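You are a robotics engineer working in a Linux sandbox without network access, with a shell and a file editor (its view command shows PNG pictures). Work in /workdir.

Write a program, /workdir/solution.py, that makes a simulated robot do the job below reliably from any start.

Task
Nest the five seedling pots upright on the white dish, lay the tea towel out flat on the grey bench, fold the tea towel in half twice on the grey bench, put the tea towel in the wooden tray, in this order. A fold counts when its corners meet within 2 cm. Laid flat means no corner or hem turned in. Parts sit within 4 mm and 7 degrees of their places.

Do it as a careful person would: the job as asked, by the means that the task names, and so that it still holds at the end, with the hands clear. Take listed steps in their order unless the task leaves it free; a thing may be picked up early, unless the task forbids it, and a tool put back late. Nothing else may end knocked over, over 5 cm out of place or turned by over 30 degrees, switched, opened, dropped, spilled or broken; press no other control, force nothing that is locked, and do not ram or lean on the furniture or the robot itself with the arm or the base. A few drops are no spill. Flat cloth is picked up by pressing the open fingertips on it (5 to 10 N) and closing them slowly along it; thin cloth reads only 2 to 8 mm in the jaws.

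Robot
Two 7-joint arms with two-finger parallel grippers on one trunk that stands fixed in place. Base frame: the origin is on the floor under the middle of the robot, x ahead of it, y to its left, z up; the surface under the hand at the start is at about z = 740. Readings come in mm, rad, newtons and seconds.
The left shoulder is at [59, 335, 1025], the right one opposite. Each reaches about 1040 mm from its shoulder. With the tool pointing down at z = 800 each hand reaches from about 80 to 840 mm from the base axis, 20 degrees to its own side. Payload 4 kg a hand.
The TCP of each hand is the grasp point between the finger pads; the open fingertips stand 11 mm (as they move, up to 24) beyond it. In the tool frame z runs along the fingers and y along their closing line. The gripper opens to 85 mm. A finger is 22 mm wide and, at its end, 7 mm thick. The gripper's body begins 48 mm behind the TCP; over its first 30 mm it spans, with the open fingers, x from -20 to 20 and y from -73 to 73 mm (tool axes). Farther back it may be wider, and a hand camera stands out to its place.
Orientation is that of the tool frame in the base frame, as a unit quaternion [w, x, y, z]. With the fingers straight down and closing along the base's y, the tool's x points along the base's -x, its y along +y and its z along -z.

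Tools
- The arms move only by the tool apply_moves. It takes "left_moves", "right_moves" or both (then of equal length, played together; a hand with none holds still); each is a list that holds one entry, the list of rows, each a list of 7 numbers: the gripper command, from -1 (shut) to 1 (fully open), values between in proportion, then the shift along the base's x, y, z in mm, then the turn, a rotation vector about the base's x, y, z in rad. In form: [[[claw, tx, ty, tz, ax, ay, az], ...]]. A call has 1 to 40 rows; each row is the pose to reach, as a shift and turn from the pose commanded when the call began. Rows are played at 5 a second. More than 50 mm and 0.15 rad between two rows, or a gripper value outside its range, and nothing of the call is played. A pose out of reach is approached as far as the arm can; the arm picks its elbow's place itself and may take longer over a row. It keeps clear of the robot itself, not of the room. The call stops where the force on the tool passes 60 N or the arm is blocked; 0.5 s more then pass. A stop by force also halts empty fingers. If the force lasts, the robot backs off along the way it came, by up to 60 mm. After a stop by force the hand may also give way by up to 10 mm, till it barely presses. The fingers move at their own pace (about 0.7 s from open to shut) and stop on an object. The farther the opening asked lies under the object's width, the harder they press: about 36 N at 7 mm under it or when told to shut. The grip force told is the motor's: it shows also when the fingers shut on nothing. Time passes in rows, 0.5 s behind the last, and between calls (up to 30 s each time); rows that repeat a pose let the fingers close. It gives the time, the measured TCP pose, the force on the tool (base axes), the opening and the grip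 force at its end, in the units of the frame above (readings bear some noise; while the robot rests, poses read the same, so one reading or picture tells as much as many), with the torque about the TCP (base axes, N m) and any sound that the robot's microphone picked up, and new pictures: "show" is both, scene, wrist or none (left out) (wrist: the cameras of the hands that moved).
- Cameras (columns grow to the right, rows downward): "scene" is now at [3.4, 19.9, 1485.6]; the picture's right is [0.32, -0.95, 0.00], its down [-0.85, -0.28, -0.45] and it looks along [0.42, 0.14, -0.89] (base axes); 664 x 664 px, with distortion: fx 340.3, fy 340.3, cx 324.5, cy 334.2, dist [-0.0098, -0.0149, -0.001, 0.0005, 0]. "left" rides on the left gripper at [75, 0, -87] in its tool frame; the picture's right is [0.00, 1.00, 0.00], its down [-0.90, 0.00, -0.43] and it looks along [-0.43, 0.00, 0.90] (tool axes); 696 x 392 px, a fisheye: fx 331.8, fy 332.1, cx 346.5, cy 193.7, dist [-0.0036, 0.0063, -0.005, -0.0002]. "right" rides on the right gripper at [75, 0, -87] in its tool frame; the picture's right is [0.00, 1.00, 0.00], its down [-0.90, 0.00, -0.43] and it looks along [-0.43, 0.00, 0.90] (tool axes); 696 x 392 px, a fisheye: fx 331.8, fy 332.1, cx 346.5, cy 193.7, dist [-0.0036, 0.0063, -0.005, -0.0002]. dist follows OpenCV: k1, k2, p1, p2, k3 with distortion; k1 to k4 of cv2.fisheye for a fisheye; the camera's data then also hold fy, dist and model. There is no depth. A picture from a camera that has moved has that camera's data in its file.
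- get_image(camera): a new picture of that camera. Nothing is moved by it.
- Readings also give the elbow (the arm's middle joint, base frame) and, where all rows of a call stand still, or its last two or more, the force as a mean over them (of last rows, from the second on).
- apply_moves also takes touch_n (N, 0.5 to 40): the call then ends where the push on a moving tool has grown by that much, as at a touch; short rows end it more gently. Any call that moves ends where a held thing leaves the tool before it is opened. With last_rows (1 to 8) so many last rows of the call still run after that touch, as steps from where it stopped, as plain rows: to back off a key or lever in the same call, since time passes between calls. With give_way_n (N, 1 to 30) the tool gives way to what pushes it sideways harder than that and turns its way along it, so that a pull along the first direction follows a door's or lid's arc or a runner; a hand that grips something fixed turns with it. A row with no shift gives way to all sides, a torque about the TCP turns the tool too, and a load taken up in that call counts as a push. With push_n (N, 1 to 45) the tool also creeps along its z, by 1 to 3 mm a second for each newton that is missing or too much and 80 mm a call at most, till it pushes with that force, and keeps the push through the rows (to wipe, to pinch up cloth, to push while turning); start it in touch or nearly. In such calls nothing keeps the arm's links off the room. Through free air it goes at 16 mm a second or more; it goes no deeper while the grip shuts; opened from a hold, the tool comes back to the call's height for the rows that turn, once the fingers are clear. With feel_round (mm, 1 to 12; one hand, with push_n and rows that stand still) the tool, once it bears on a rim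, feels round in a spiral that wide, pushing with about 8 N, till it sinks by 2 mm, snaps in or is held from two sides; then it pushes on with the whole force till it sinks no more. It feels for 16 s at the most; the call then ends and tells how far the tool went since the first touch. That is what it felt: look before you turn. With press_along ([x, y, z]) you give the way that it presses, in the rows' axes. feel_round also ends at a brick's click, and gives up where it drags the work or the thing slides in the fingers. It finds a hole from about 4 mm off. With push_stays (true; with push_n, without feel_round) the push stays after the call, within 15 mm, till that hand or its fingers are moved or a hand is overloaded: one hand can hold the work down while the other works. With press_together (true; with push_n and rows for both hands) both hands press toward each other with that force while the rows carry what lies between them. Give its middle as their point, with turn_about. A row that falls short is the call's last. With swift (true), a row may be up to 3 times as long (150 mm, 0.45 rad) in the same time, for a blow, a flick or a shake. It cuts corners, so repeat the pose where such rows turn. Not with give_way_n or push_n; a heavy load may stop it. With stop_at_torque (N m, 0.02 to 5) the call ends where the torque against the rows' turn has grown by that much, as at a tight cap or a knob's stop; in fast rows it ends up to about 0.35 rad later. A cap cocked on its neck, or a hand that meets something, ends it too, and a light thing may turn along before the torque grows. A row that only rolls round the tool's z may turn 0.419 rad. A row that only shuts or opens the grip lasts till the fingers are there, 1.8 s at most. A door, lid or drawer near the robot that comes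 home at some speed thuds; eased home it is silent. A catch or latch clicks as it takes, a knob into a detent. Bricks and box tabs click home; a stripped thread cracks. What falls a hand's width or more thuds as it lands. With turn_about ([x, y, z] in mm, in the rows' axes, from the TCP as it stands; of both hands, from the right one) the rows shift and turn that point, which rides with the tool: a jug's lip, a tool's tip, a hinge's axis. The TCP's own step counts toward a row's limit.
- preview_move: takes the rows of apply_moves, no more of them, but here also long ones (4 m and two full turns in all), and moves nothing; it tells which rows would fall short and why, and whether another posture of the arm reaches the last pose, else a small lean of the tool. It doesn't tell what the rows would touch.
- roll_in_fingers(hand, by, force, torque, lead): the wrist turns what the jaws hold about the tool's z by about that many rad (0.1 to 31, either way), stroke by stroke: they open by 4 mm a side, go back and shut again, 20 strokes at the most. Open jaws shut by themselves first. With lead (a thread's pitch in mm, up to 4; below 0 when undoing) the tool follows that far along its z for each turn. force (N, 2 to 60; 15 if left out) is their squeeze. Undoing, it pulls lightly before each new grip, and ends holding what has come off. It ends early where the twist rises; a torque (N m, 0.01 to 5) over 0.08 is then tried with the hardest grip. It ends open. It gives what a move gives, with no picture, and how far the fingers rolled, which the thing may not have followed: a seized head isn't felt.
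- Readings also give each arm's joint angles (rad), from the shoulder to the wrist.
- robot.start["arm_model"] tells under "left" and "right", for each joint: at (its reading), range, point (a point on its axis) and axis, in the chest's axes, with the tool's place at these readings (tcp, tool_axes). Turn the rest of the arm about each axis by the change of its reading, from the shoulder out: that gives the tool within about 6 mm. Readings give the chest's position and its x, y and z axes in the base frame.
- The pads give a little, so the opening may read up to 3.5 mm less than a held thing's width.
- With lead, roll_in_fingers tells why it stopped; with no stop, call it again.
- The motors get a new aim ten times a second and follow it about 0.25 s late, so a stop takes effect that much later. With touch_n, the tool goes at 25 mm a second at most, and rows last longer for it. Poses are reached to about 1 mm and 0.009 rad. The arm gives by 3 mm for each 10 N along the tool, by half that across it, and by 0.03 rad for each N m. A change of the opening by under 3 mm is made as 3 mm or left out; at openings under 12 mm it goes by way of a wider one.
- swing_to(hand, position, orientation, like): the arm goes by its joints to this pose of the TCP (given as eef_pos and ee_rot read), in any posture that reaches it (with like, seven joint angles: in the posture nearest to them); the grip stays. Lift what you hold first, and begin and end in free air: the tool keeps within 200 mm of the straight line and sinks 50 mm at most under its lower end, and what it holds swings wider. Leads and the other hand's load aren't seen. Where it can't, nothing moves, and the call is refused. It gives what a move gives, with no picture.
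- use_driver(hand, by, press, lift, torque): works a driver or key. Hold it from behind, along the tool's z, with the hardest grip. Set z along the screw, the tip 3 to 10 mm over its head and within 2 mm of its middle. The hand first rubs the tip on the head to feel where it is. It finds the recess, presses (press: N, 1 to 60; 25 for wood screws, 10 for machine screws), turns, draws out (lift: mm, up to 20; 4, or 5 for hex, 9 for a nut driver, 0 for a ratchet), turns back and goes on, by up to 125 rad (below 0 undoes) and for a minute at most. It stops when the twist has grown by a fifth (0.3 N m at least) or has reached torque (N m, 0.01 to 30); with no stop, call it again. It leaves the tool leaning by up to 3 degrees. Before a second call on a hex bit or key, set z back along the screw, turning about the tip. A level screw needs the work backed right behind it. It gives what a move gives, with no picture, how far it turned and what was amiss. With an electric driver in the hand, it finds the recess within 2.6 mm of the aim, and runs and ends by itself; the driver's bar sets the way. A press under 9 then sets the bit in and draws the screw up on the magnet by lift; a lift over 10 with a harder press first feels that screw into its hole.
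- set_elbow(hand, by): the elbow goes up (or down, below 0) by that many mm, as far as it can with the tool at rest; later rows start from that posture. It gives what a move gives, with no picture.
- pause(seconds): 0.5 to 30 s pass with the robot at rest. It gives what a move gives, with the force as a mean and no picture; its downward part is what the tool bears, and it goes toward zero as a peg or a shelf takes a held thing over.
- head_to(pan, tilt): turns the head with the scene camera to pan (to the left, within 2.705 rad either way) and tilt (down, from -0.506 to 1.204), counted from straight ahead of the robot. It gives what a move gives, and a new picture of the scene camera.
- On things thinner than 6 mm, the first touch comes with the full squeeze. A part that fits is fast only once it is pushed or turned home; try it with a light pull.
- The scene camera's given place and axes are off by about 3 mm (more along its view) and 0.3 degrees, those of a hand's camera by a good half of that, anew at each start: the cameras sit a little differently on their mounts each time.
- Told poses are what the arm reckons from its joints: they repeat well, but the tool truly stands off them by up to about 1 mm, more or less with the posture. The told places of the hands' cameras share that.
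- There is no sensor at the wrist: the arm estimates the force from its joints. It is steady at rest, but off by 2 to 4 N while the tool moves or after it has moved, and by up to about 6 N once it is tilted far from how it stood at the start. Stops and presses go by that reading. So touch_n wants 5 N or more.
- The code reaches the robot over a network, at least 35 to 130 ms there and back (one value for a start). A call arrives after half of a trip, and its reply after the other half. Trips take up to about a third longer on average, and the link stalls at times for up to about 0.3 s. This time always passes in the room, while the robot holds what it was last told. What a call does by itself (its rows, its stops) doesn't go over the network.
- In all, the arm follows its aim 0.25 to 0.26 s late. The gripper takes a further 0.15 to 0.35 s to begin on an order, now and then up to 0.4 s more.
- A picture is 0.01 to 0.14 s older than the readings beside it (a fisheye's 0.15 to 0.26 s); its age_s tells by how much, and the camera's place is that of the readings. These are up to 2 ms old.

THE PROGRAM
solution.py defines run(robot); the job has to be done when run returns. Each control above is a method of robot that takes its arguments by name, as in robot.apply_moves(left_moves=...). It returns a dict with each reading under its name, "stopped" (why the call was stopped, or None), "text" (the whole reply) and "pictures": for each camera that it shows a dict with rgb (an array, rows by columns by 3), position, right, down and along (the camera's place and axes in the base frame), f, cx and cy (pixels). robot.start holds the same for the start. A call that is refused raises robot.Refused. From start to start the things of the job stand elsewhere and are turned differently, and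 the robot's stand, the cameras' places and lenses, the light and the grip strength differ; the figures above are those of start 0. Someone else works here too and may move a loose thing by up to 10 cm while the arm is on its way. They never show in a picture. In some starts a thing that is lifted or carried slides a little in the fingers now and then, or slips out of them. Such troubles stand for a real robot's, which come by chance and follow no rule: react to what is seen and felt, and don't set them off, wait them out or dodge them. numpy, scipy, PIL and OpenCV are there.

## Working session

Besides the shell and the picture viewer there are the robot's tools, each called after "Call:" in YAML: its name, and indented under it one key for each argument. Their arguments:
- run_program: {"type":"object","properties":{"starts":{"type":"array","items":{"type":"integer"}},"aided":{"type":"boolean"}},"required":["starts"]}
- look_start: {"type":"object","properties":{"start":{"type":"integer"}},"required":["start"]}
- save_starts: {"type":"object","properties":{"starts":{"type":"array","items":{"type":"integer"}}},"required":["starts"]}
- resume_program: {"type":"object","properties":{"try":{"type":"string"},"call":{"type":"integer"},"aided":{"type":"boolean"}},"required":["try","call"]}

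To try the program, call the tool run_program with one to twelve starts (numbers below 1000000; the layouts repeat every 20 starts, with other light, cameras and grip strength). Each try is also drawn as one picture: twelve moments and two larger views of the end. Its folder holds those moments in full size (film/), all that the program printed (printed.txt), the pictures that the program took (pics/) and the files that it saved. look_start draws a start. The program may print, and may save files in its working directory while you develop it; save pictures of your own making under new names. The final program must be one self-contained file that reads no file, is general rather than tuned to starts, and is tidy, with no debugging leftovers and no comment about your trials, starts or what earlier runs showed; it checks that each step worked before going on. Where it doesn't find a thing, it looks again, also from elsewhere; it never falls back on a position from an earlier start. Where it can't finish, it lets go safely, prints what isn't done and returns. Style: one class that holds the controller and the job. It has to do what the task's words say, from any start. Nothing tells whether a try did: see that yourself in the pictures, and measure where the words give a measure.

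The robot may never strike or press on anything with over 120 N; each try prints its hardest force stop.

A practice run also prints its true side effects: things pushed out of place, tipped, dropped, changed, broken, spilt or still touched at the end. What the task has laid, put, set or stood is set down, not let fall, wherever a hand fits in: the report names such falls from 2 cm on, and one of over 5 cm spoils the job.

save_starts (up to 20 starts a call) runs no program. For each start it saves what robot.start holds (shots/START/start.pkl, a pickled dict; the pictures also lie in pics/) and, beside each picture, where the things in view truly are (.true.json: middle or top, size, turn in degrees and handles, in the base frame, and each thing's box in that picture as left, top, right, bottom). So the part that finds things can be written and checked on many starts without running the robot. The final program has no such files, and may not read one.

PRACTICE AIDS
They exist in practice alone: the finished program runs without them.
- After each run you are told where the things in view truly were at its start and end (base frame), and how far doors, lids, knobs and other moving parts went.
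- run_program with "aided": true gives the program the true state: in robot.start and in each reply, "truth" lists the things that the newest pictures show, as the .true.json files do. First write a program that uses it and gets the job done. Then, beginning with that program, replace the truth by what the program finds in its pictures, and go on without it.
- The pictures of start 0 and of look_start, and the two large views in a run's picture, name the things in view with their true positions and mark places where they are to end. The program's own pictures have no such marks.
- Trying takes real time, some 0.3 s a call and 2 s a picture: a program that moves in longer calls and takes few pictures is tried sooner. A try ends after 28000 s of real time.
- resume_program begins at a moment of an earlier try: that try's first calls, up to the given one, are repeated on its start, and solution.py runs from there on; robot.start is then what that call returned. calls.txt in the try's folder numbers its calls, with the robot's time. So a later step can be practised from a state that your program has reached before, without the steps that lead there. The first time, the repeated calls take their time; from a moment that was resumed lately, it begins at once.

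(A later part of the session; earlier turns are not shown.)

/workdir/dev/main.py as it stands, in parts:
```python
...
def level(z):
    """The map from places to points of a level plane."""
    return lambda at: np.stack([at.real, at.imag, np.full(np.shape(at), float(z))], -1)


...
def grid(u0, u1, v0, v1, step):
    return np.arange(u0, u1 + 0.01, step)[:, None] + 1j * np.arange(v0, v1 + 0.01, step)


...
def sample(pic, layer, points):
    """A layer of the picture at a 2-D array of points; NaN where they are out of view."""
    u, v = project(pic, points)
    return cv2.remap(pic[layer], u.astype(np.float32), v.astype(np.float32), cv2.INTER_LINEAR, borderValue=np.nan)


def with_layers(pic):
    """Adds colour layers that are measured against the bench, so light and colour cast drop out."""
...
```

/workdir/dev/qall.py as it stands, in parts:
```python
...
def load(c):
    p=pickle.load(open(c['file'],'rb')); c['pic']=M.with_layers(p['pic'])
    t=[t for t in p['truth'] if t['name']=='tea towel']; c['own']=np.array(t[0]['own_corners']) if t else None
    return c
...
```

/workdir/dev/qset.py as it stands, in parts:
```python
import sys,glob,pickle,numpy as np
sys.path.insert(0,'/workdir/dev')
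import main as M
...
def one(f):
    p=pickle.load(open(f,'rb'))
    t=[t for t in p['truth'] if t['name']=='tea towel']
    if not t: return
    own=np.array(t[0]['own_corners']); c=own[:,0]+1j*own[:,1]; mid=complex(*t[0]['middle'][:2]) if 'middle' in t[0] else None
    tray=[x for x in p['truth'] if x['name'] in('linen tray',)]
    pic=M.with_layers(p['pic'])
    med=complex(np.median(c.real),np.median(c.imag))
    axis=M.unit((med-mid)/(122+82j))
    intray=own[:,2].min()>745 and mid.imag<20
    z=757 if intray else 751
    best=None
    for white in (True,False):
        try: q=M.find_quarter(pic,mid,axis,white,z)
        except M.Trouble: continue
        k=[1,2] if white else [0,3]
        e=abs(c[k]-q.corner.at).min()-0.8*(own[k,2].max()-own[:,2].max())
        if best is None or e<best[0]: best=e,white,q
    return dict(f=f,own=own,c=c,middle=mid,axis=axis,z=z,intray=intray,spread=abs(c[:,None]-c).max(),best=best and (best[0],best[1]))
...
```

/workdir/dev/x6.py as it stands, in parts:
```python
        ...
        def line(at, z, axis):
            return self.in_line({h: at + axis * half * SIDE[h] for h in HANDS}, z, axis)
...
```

```bash
cd /workdir && sed -i "s/mid=complex(\*t\[0\]\['middle'\]\[:2\]) if 'middle' in t\[0\] else None/mid=complex(*t[0]['centre'][:2])/" dev/qset.py && time python dev/qset.py && python dev/qfeat.py
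```

```text
317 252 237
026 132/s101 b W 176.8 fr -0  0 w167 q0.86 bend 0.6 tail260 rch  0 str 46 wav  4 -67+52 -2+2 9-18 -149-97
021 43/s076_ b B 139.4 fr -0  6 w162 q0.72 bend 0.4 tail268 rch  0 str 58 wav  5 -6+5 -115+92 -67-25 -17+6
021 43/s078_ b B 139.4 fr -0  5 w161 q0.88 bend 0.7 tail259 rch  0 str 46 wav  6 -7+6 -117+90 -67-25 -18+6
021 44/s073_ b W 129.8 fr -0  0 w164 q0.86 bend 1.5 tail245 rch  0 str 66 wav  6 -97+74 -7+5 5-7 -118-46
031 210/s183 b B 118.1 fr -0 13 w152 q0.89 bend 0.9 tail256 rch  0 str 68 wav  4 1-1 -85+80 -78+9 -20+14
023 88/s071_ b W  60.9 fr -0  0 w164 q0.81 bend 5.0 tail249 rch  8 str 16 wav 12 -1-13 -3-7 -49+24 -37-9
032 226/s052 b B  39.0 fr -0 10 w160 q0.96 bend 2.7 tail211 rch  5 str 10 wav  4 -1+3 -9+15 -19+0 -13-23
021 50/s089_ b B  36.2 fr -0 10 w159 q0.86 bend 0.4 tail211 rch  0 str 10 wav  7 -8+9 -11+6 -8+17 -22-17
021 50/s090_ b B  36.2 fr  5  2 w168 q0.96 bend 0.7 tail210 rch  0 str  2 wav  9 -5-2 -8-4 -5+6 -20-27
021 50/s091_ b B  36.2 fr -0  2 w169 q0.99 bend 0.3 tail209 rch  0 str  2 wav  4 -6-1 -9-3 -6+7 -21-26
022 69/s070_ b W  34.7 fr -0  5 w162 q0.94 bend 2.1 tail249 rch  0 str  4 wav  6 -34+6 -34-4 -0+3 -10+11
021 53/s073_ b W  31.6 fr -0  3 w170 q0.79 bend 1.4 tail260 rch  0 str  2 wav  6 -15+6 -9-6 -2+4 -32-8
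021 53/s074_ b W  31.6 fr -0  4 w170 q0.99 bend 0.7 tail244 rch  0 str  4 wav  4 -11+6 -6-6 1+3 -29-7
021 53/s075_ b W  31.6 fr -0  4 w170 q0.96 bend 1.4 tail248 rch  0 str  4 wav  2 -13+6 -7-6 -1+3 -30-8
027 152/s033 b W  28.0 fr  3  0 w170 q0.87 bend 1.1 tail243 rch -1 str -2 wav  4 3-1 -2+2 11-22 8-18
027 143/s076 b W  27.6 fr -0  0 w168 q0.97 bend 2.2 tail247 rch  0 str -0 wav  3 -20+3 -24-6 -2+0 -25-15
025 104/s103 b W  27.5 fr -0  5 w163 q0.96 bend 2.4 tail248 rch  0 str  4 wav  2 -24+15 -28+7 -0+6 -6+12
028 176/s059 b W  27.2 fr -0 11 w168 q0.91 bend 0.7 tail245 rch  0 str 10 wav  4 -0+14 -6+6 4-7 -11+16
032 227/s068 b B  27.2 fr  2  7 w161 q0.97 bend 4.4 tail211 rch  1 str  6 wav  8 -1+0 -6+8 1+4 4-17
022 64/s052_ b B  25.6 fr -0 15 w155 q0.96 bend 3.6 tail210 rch  1 str 14 wav  8 -2+6 -5+12 -10+23 -1-1
031 216/s170 b B  23.3 fr -0 15 w163 q0.98 bend 1.5 tail208 rch  0 str 14 wav  4 -5+0 -6+1 -16+21 -5+0
032 231/s049 b B  23.0 fr -0  1 w169 q1.00 bend 1.6 tail256 rch  0 str  0 wav  6 1+2 -1+2 -18-2 -21-5
031 219/s170 b W  22.5 fr -0 10 w165 q0.91 bend 1.4 tail247 rch -1 str 10 wav  5 -22+12 -26+5 -4+2 -6-2
022 75/s129_ b W  22.5 fr  5  6 w164 q0.92 bend 1.3 tail247 rch  0 str  6 wav  4 7+2 6-8 -4+0 -13+4
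027 152/s032 b W  22.4 fr  3  4 w163 q0.89 bend 1.0 tail247 rch  0 str  4 wav  3 2+6 -1+2 10-15 6-11
026 129/s090 b W  22.1 fr -0 15 w145 q0.93 bend 1.8 tail247 rch  0 str 14 wav  8 -9+17 -8+14 -1+2 -22+9
023 90/s044_ b B  21.9 fr -0  5 w167 q0.98 bend 2.7 tail209 rch  0 str  4 wav  4 -2+1 -8+11 -2+9 0-9
026 129/s087 b W  21.5 fr -0 15 w155 q0.94 bend 0.9 tail247 rch  0 str 14 wav  4 -10+17 -9+13 -3+2 -23+8
028 168/s047 b B  21.2 fr -0  1 w165 q0.99 bend 4.3 tail255 rch  0 str  0 wav  5 3-1 -0-3 -15+5 -18+0
028 171/s080 b B  21.2 fr -0 12 w166 q0.98 bend 0.4 tail209 rch -1 str 12 wav  2 2-1 -1+2 -3+14 -2-7
025 117/s055 b B  20.6 fr -0  0 w168 q1.00 bend 0.9 tail210 rch  0 str -0 wav  4 1+3 2-2 -5+3 1-17
026 124/s115 b W  20.1 fr -0  9 w168 q0.92 bend 0.9 tail246 rch  0 str  8 wav  4 0+9 4-11 -2-2 -3+2
031 203/s136 b W  19.8 fr -0 15 w166 q0.93 bend 0.9 tail248 rch  0 str 14 wav  3 -2+5 -2+1 -2-2 -12+14
025 101/s043 b B  19.7 fr -0  9 w167 q0.98 bend 1.2 tail210 rch  0 str  8 wav  3 0+0 -1-3 -4+12 1-7
031 216/s103 b B  19.1 fr -0 15 w145 q0.92 bend 2.0 tail207 rch  0 str 14 wav 15 -5+11 -11+20 -4+16 -3+2
023 94/s095_ b W  19.0 fr -0 15 w161 q0.90 bend 0.3 tail248 rch  0 str 14 wav  1 -8+18 -1-0 -3+11 -5+14
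031 201/s238 b W  19.0 fr 13  5 w153 q0.77 bend 2.9 tail196 rch  3 str  6 wav  3 16-5 -2-1 15+4 14-11
026 124/s118 b W  18.8 fr -0  9 w162 q0.93 bend 0.6 tail245 rch  0 str  8 wav  4 1+8 4-11 -2-2 -2+1
031 201/s055 b B  18.6 fr -0 14 w155 q0.96 bend 0.7 tail209 rch  0 str 14 wav  6 3-1 -5+16 -8+13 -5+7
032 238/s074 b B  18.4 fr  1  2 w166 q1.00 bend 0.7 tail211 rch  0 str  2 wav  3 1-2 2+4 8-9 7-13
022 68/s118_ b W  18.4 fr -0 12 w153 q0.88 bend 1.7 tail247 rch -1 str 12 wav  6 -7+15 -7+11 -3+1 -13+16
031 203/s076 b B  18.2 fr -0  7 w163 q0.98 bend 4.6 tail254 rch  0 str  6 wav  5 2-1 -7+5 -15+6 -15+3
022 75/s045_ b B  18.0 fr -0  9 w166 q0.99 bend 0.6 tail209 rch  0 str  8 wav  3 1+1 -14+10 -3+9 -2-0
022 60/s051_ b B  17.9 fr -0  5 w167 q0.99 bend 1.4 tail211 rch  0 str  4 wav  3 
025 104/s044 b W  16.8 fr -0 13 w161 q0.93 bend 0.4 tail246 rch  0 str 12 wav  4 
026 134/s067 b W  16.8 fr -0 15 w150 q0.92 bend 0.8 tail245 rch  0 str 14 wav  4 
028 161/s104 b W  16.6 fr -0  7 w163 q0.98 bend 1.2 tail247 rch  0 str  6 wav  4 
025 100/s086 b B  16.1 fr -0 12 w158 q0.96 bend 0.7 tail209 rch  0 str 12 wav  7 
031 214/s196 b B  16.0 fr  1 14 w157 q0.97 bend 0.3 tail211 rch  0 str 14 wav  5 
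032 236/s050 b W  16.0 fr -0 15 w156 q0.94 bend 1.1 tail246 rch  0 str 14 wav  4 
025 109/s043 b B  15.6 fr -0  5 w166 q0.99 bend 1.5 tail251 rch  0 str  4 wav  6 
026 133/s057 b W  15.6 fr -0 14 w155 q0.87 bend 1.6 tail243 rch  0 str 14 wav  5 
022 62/s124_ b W  15.6 fr -0  7 w170 q0.94 bend 0.4 tail249 rch  0 str  6 wav  3 
026 133/s060 b W  15.2 fr -0 13 w148 q0.86 bend 1.6 tail242 rch  0 str 12 wav  4 
021 49/s050_ b B  15.1 fr -0  3 w169 q0.92 bend 0.4 tail210 rch  0 str  2 wav  3 
021 49/s051_ b B  15.1 fr -0  4 w167 q0.98 bend 0.8 tail208 rch  0 str  4 wav  5 
021 49/s052_ b B  15.1 fr -0  4 w168 q0.98 bend 0.4 tail209 rch -1 str  4 wav  3 
028 168/s085 b W  14.8 fr -0  9 w170 q0.89 bend 2.6 tail253 rch  0 str 10 wav  3 
027 150/s096 b B  14.6 fr -0 12 w165 q0.97 bend 0.4 tail209 rch  0 str 12 wav  4 
027 142/s032 b W  14.3 fr -0 13 w167 q0.73 bend 0.7 tail242 rch  0 str 12 wav  2 
031 214/s130 b W  14.3 fr -0  6 w169 q0.95 bend 1.9 tail249 rch  0 str  6 wav  1 
027 150/s097 b B  14.1 fr -0 11 w160 q0.96 bend 2.6 tail208 rch  0 str 10 wav  4 
026 129/s037 b W  14.0 fr -0 11 w160 q0.94 bend 2.7 tail247 rch  0 str 10 wav  3 
023 83/s111_ b W  13.9 fr -0  3 w171 q0.97 bend 1.2 tail248 rch  0 str  2 wav  2 
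022 62/s057_ b B  13.6 fr  1  7 w165 q0.97 bend 1.1 tail211 rch  0 str  6 wav  5 
026 129/s040 b W  13.6 fr -0 10 w158 q0.93 bend 3.4 tail246 rch  0 str 10 wav  2 
032 228/s062 b B  13.6 fr -0  7 w164 q0.99 bend 2.0 tail209 rch  0 str  6 wav  4 
022 79/s051_ b B  13.5 fr -0  8 w165 q0.99 bend 0.7 tail208 rch  0 str  8 wav  2 
031 214/s062 b B  13.3 fr  1  8 w155 q0.96 bend 2.7 tail212 rch  1 str  8 wav  5 
021 52/s061_ b W  13.0 fr -0  7 w165 q0.88 bend 0.9 tail255 rch  0 str  6 wav  5 
021 52/s062_ b W  13.0 fr -0  8 w164 q0.96 bend 0.9 tail244 rch  0 str  8 wav  4 
021 52/s063_ b W  13.0 fr -0  8 w165 q0.96 bend 1.2 tail246 rch  0 str  8 wav  2 
027 154/s042 b W  13.0 fr -0 11 w161 q0.83 bend 1.7 tail241 rch  0 str 12 wav  2 
031 208/s117 b B  13.0 fr -0 11 w170 q0.92 bend 0.7 tail215 rch  0 str 10 wav  3 
031 212/s200 b W  12.8 fr -0  9 w165 q0.94 bend 0.9 tail249 rch  0 str  8 wav  3 
031 210/s096 b W  12.6 fr -0 10 w164 q0.93 bend 4.0 tail249 rch  0 str 10 wav  2 
031 213/s094 b B  12.6 fr  1 15 w155 q0.92 bend 0.4 tail212 rch  0 str 16 wav  7 
026 123/s099 b W  12.5 fr -0  6 w169 q0.96 bend 0.0 tail248 rch  0 str  6 wav  3 
025 103/s058 b B  12.2 fr -0  8 w163 q0.99 bend 1.7 tail212 rch  0 str  8 wav  4 
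023 82/s048_ b B  12.1 fr  1  4 w171 q1.00 bend 0.4 tail210 rch  0 str  4 wav  1 
031 208/s220 b W  11.7 fr -0  0 w173 q0.95 bend 0.0 tail249 rch  0 str  2 wav  2 
031 212/s059 b W  11.7 fr -0 10 w164 q0.95 bend 0.7 tail247 rch  0 str 10 wav  5 
026 123/s102 b W  11.4 fr -0  5 w167 q0.96 bend 0.9 tail248 rch  0 str  4 wav  3 
027 154/s041 b W  11.2 fr  2 10 w164 q0.88 bend 0.3 tail246 rch  0 str 10 wav  5 
027 149/s113 b W  11.0 fr -0  6 w167 q0.97 bend 0.3 tail247 rch  0 str  6 wav  3 
025 113/s064 b W   9.9 fr -0  6 w161 q0.87 bend 6.0 tail242 rch  0 str  6 wav  3 
023 81/s084_ b W   9.5 fr  5  5 w170 q0.81 bend 0.4 tail197 rch  0 str  4 wav  2 
031 210/s051 b B   9.4 fr -0  3 w169 q0.99 bend 0.4 tail210 rch  0 str  4 wav  3 
026 124/s037 b B   9.2 fr  1  6 w167 q0.98 bend 4.2 tail210 rch  0 str  6 wav  4 
026 124/s040 b B   9.0 fr -0  3 w149 q0.96 bend 0.0 tail209 rch  0 str  4 wav  8 
028 176/s090 b B   7.2 fr -0  5 w163 q0.98 bend 0.3 tail210 rch  0 str  4 wav  6 
032 226/s056 T B  41.9 fr  8 10 w170 q0.83 bend 6.0 tail225 rch  3 str 12 wav  6 0+1 -5+11 13-5 15-26
028 168/s049 T B  28.2 fr -0  9 w153 q0.97 bend 2.1 tail259 rch  0 str  8 wav  6 3-2 0-2 -20+14 -18+13
027 152/s035 T W  26.2 fr  2  5 w157 q0.88 bend 2.4 tail247 rch  0 str  4 wav  3 -3+8 1+2 8+2 8-16
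021 53/s082_ T W  25.5 fr -0 14 w157 q0.94 bend 1.2 tail246 rch  0 str 14 wav  5 -14+10 -17+12 2-3 -17+14
021 53/s083_ T W  25.5 fr -0 15 w157 q0.91 bend 1.1 tail248 rch  0 str 14 wav  2 -16+11 -19+12 0-2 -19+14
031 210/s054 T W  24.4 fr 13  0 w165 q0.77 bend 1.3 tail198 rch  1 str  0 wav  8 15-25 6-15 3-3 7-4
021 49/s058_ T B  24.0 fr -0 15 w154 q0.84 bend 1.8 tail211 rch  1 str 14 wav  7 -3-2 -15+18 -4+16 -5+14
021 52/s070_ T W  23.9 fr -0 15 w156 q0.93 bend 0.9 tail247 rch  0 str 14 wav  3 -1+16 -7+14 2+2 -15+19
021 52/s071_ T W  23.9 fr -0 15 w156 q0.88 bend 0.7 tail253 rch  0 str 14 wav  3 -2+16 -8+14 1+2 -16+19
022 62/s135_ T W  21.8 fr -0 14 w159 q0.91 bend 1.4 tail250 rch  0 str 14 wav  3 1+3 3+2 2-6 -14+9
025 101/s050 T B  20.8 fr -0 11 w165 q0.98 bend 0.7 tail211 rch  0 str 10 wav  5 5-0 5-3 -1+14 5-6
028 171/s082 T B  20.6 fr -0 13 w162 q0.96 bend 0.4 tail210 rch  0 str 12 wav  2 0-0 -1-1 -6+17 -3-4
031 201/s240 T W  20.6 fr 12  1 w162 q0.78 bend 1.5 tail197 rch  2 str  0 wav  6 16-15 -1-3 10+2 11+2
031 219/s173 T W  20.6 fr -0 13 w157 q0.91 bend 1.4 tail245 rch  0 str 12 wav  3 -14+14 -15+13 -13-2 -12-6
032 231/s052 T B  20.4 fr -0  0 w166 q0.99 bend 1.1 tail253 rch  0 str -0 wav  6 1+3 0+2 -19-2 -13-3
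023 90/s050_ T B  20.2 fr -0 13 w150 q0.95 bend 1.5 tail211 rch  0 str 12 wav  7 -1+0 -11+18 -5+16 -4+14
027 150/s100 T B  20.2 fr 10 11 w158 q0.86 bend 1.3 tail211 rch  0 str 12 wav  4 16-3 -2+7 -2+7 -0-1
031 201/s057 T B  20.0 fr -0 11 w156 q0.88 bend 1.3 tail233 rch  0 str 18 wav  5 3-1 -9+14 8+9 10+8
031 214/s064 T B  20.0 fr -0 14 w153 q0.98 bend 0.0 tail211 rch  0 str 14 wav  5 1-4 -8+13 -4+12 -5+13
031 201/s241 T W  19.9 fr 13  1 w160 q0.76 bend 3.3 tail196 rch  0 str  0 wav  6 16-15 -1-4 10+0 11-0
031 208/s222 T W  19.7 fr -0 12 w157 q0.89 bend 0.4 tail251 rch  0 str 12 wav  2 -4+10 -4+15 0-4 -4-5
031 212/s061 T W  19.6 fr  1 15 w148 q0.82 bend 2.5 tail242 rch  0 str 18 wav 10 1+3 1-2 10+15 4+13
022 62/s068_ T B  18.9 fr -0 12 w157 q0.98 bend 0.9 tail210 rch  0 str 12 wav  4 2-4 -8+12 -2+7 -3+7
023 83/s117_ T W  18.4 fr -0 11 w158 q0.89 bend 0.8 tail247 rch  0 str 10 wav  6 -8+14 -5+12 1-0 -2-4
031 203/s139 T W  18.4 fr -0 13 w152 q0.85 bend 0.7 tail248 rch  0 str 14 wav  2 -0+3 -5+10 -1-5 -12+10
025 104/s051 T W  18.2 fr -0 10 w153 q0.94 bend 0.4 tail245 rch  0 str 10 wav  3 2-4 -3-6 -6+12 -8+8
025 117/s062 T B  18.0 fr -0  0 w165 q0.99 bend 0.8 tail211 rch  0 str -0 wav  3 -1+2 1-2 -0+2 6-15
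027 152/s036 T W  17.8 fr  1  2 w157 q0.89 bend 1.9 tail247 rch  0 str  2 wav  3 
031 212/s203 T W  17.1 fr -0 11 w153 q0.84 bend 1.4 tail250 rch  0 str 12 wav  4 
027 150/s065 T W  17.0 fr  6 13 w154 q0.86 bend 0.5 tail247 rch  0 str 14 wav  5 
027 153/s044 T W  16.8 fr -0 11 w158 q0.91 bend 3.5 tail249 rch  1 str 10 wav  6 
031 216/s106 T B  16.3 fr -0 13 w133 q0.76 bend 0.9 tail207 rch  0 str 12 wav  7 
025 100/s093 T B  16.2 fr  1 14 w154 q0.96 bend 1.6 tail209 rch  0 str 14 wav  5 
023 80/s058_ T W  16.1 fr -0 14 w155 q0.89 bend 3.0 tail248 rch  0 str 14 wav  3 
028 176/s092 T B  15.7 fr -0  8 w155 q0.96 bend 2.0 tail212 rch  0 str  8 wav  6 
023 94/s101_ T W  15.5 fr -0 11 w153 q0.91 bend 1.5 tail247 rch  0 str 10 wav  2 
028 161/s106 T W  15.3 fr -0 12 w156 q0.93 bend 1.6 tail246 rch  0 str 12 wav  4 
027 144/s126 T W  14.1 fr -0  0 w159 q0.95 bend 0.9 tail248 rch -1 str  6 wav  3 
031 212/s062 T W  13.9 fr  1 10 w149 q0.84 bend 2.3 tail242 rch -1 str 12 wav  3 
028 171/s083 T B  13.2 fr  2 10 w164 q0.97 bend 1.4 tail210 rch  0 str 10 wav  3 
031 214/s065 T B  13.2 fr  1  8 w158 q0.99 bend 1.5 tail211 rch  0 str  8 wav  2 
026 134/s069 T W  11.3 fr  1  2 w159 q0.80 bend 0.9 tail238 rch  0 str  4 wav  3 
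032 236/s054 T W  11.2 fr -0  8 w147 q0.88 bend 0.7 tail244 rch  0 str 10 wav  9 
031 208/s119 T B  11.0 fr  1  2 w151 q0.90 bend 0.6 tail215 rch  1 str  2 wav  3 
032 228/s066 T B  11.0 fr -0 10 w153 q0.95 bend 0.3 tail236 rch  0 str 10 wav  3 
032 238/s077 T B  10.8 fr -0  2 w158 q0.97 bend 3.1 tail209 rch  0 str  2 wav  5 
031 203/s078 T B  10.8 fr -0  5 w151 q0.97 bend 1.4 tail208 rch  0 str  4 wav  9 
031 214/s199 T B  10.8 fr  1 11 w154 q0.91 bend 4.3 tail210 rch  0 str 12 wav  5 
032 227/s072 T B  10.0 fr -0  8 w154 q0.95 bend 0.7 tail210 rch  0 str 10 wav  3 
026 134/s072 T W   9.8 fr -0  3 w156 q0.77 bend 2.5 tail238 rch  0 str  4 wav  3 
031 214/s133 T W   9.5 fr -0 11 w150 q0.88 bend 0.7 tail250 rch  0 str 12 wav  3 
031 213/s096 T B   9.2 fr  3 11 w145 q0.92 bend 1.8 tail210 rch  0 str 12 wav  9 
025 113/s071 T W   9.0 fr  1  0 w156 q0.85 bend 1.5 tail244 rch  0 str  2 wav  5 
031 210/s098 T W   8.5 fr -0  0 w136 q0.83 bend 0.8 tail247 rch  0 str 10 wav  3 
031 219/s079 T W   4.5 fr -0 10 w149 q0.89 bend 0.5 tail246 rch  0 str 14 wav  2 
026 124/s045 T B   3.2 fr  3  8 w131 q0.93 bend 2.4 tail211 rch  0 str 14 wav  6 
real	0m26.932s
user	0m50.178s
sys	0m1.866s
```

```bash
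cd /workdir && cat > /tmp/r.py <<'E'
import sys,pickle,numpy as np
from PIL import Image, ImageDraw
F=[r for r in pickle.load(open('/tmp/qfeat.pkl','rb')) if r['spread']<45 and r['quality']>0.8 and r['f'][5:8]>='022']
im=Image.new('RGB',(1200,600),'white'); D=ImageDraw.Draw(im)
for k,tray in enumerate((False,True)):
    X=[];Y=[]
    for r in F:
        if r['intray']!=tray: continue
        o=r['off']; top=[1,2] if r['white'] else [0,3]
        t=min(top,key=lambda i:abs(o[i])); pair={0:1,1:0,2:3,3:2}[t]
        low=[i for i in range(4) if i not in (t,pair)]
        y=np.mean(o[low].real)-np.mean(o[[t,pair]].real); x=r['slope']*330
        X.append(x);Y.append(y)
        px,py=300+600*k+x*6,300-y*6
        D.ellipse([px-3,py-3,px+3,py+3],fill='red' if r['spread']>20 else 'blue')
    D.line([600*k,300,600*k+600,300],fill='grey');D.line([300+600*k,0,300+600*k,600],fill='grey')
    X,Y=np.array(X),np.array(Y); p=np.polyfit(X,Y,1)
    print(tray,len(X),np.corrcoef(X,Y)[0,1],p,Y.mean(),Y.std(),(Y-np.polyval(p,X)).std())
im.save('/tmp/a.png')
E
python /tmp/r.py
```

```text
False 98 -0.3612639526516392 [-0.18953574 -0.96133849] -1.0612244897959184 7.420760077867886 6.919588621887192
True 77 -0.6229048073939303 [-0.31195602  1.87503488] 1.6168831168831168 8.275254970724117 6.4737124518514415
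```

View /tmp/a.png

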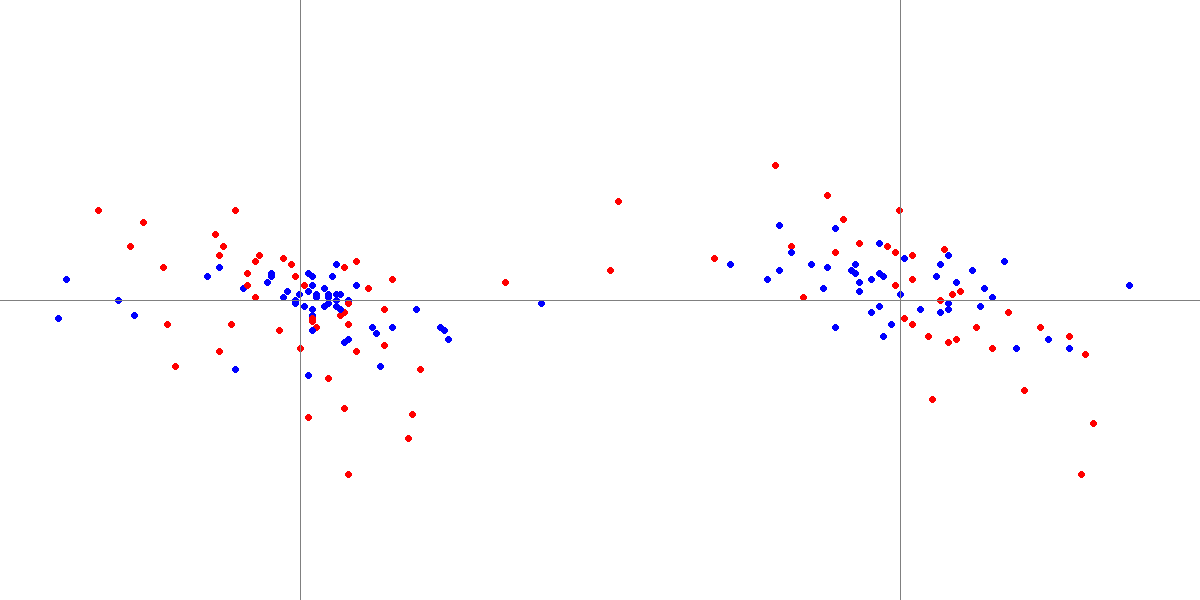

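```bash
cd /workdir && cat > /tmp/v.py <<'E'
import sys,pickle,numpy as np,cv2; sys.path.insert(0,'/workdir/dev')
import main as M
F=[r for r in pickle.load(open('/tmp/qfeat.pkl','rb')) if r['meet'] and 20.5<r['spread']<45 and r['quality']>0.8 and r['f'][5:8]>='022' and r['f'][5:8] not in ('032',)]
ims=[]
for r in F:
    pic=M.with_layers(pickle.load(open(r['f'],'rb'))['pic']); s=0.9
    cells=M.grid(-170,150,-110,125,s)
    im=np.nan_to_num(M.sample(pic,'colour',M.level(r['z'])(r['middle']+r['axis']*cells)))
    im=np.clip((im/np.percentile(im,98))**2.2*245,0,255).astype(np.uint8)[::-1,::-1,::-1].copy()
    for o in r['c']:
        q=(o-r['middle'])/r['axis']; cv2.circle(im,(int((125-q.imag)/s),int((150-q.real)/s)),2,(0,0,255),-1)
    cv2.putText(im,f"{r['f'][5:8]} {r['f'][14:22]} {r['spread']:.0f}",(4,im.shape[0]-8),0,0.5,(0,0,255),1); ims.append(im)
while len(ims)%7: ims.append(ims[0]*0)
cv2.imwrite('/tmp/a.png',np.vstack([np.hstack(ims[i:i+7]) for i in range(0,len(ims),7)]))
E
python /tmp/v.py
```

```text
(no output)
```

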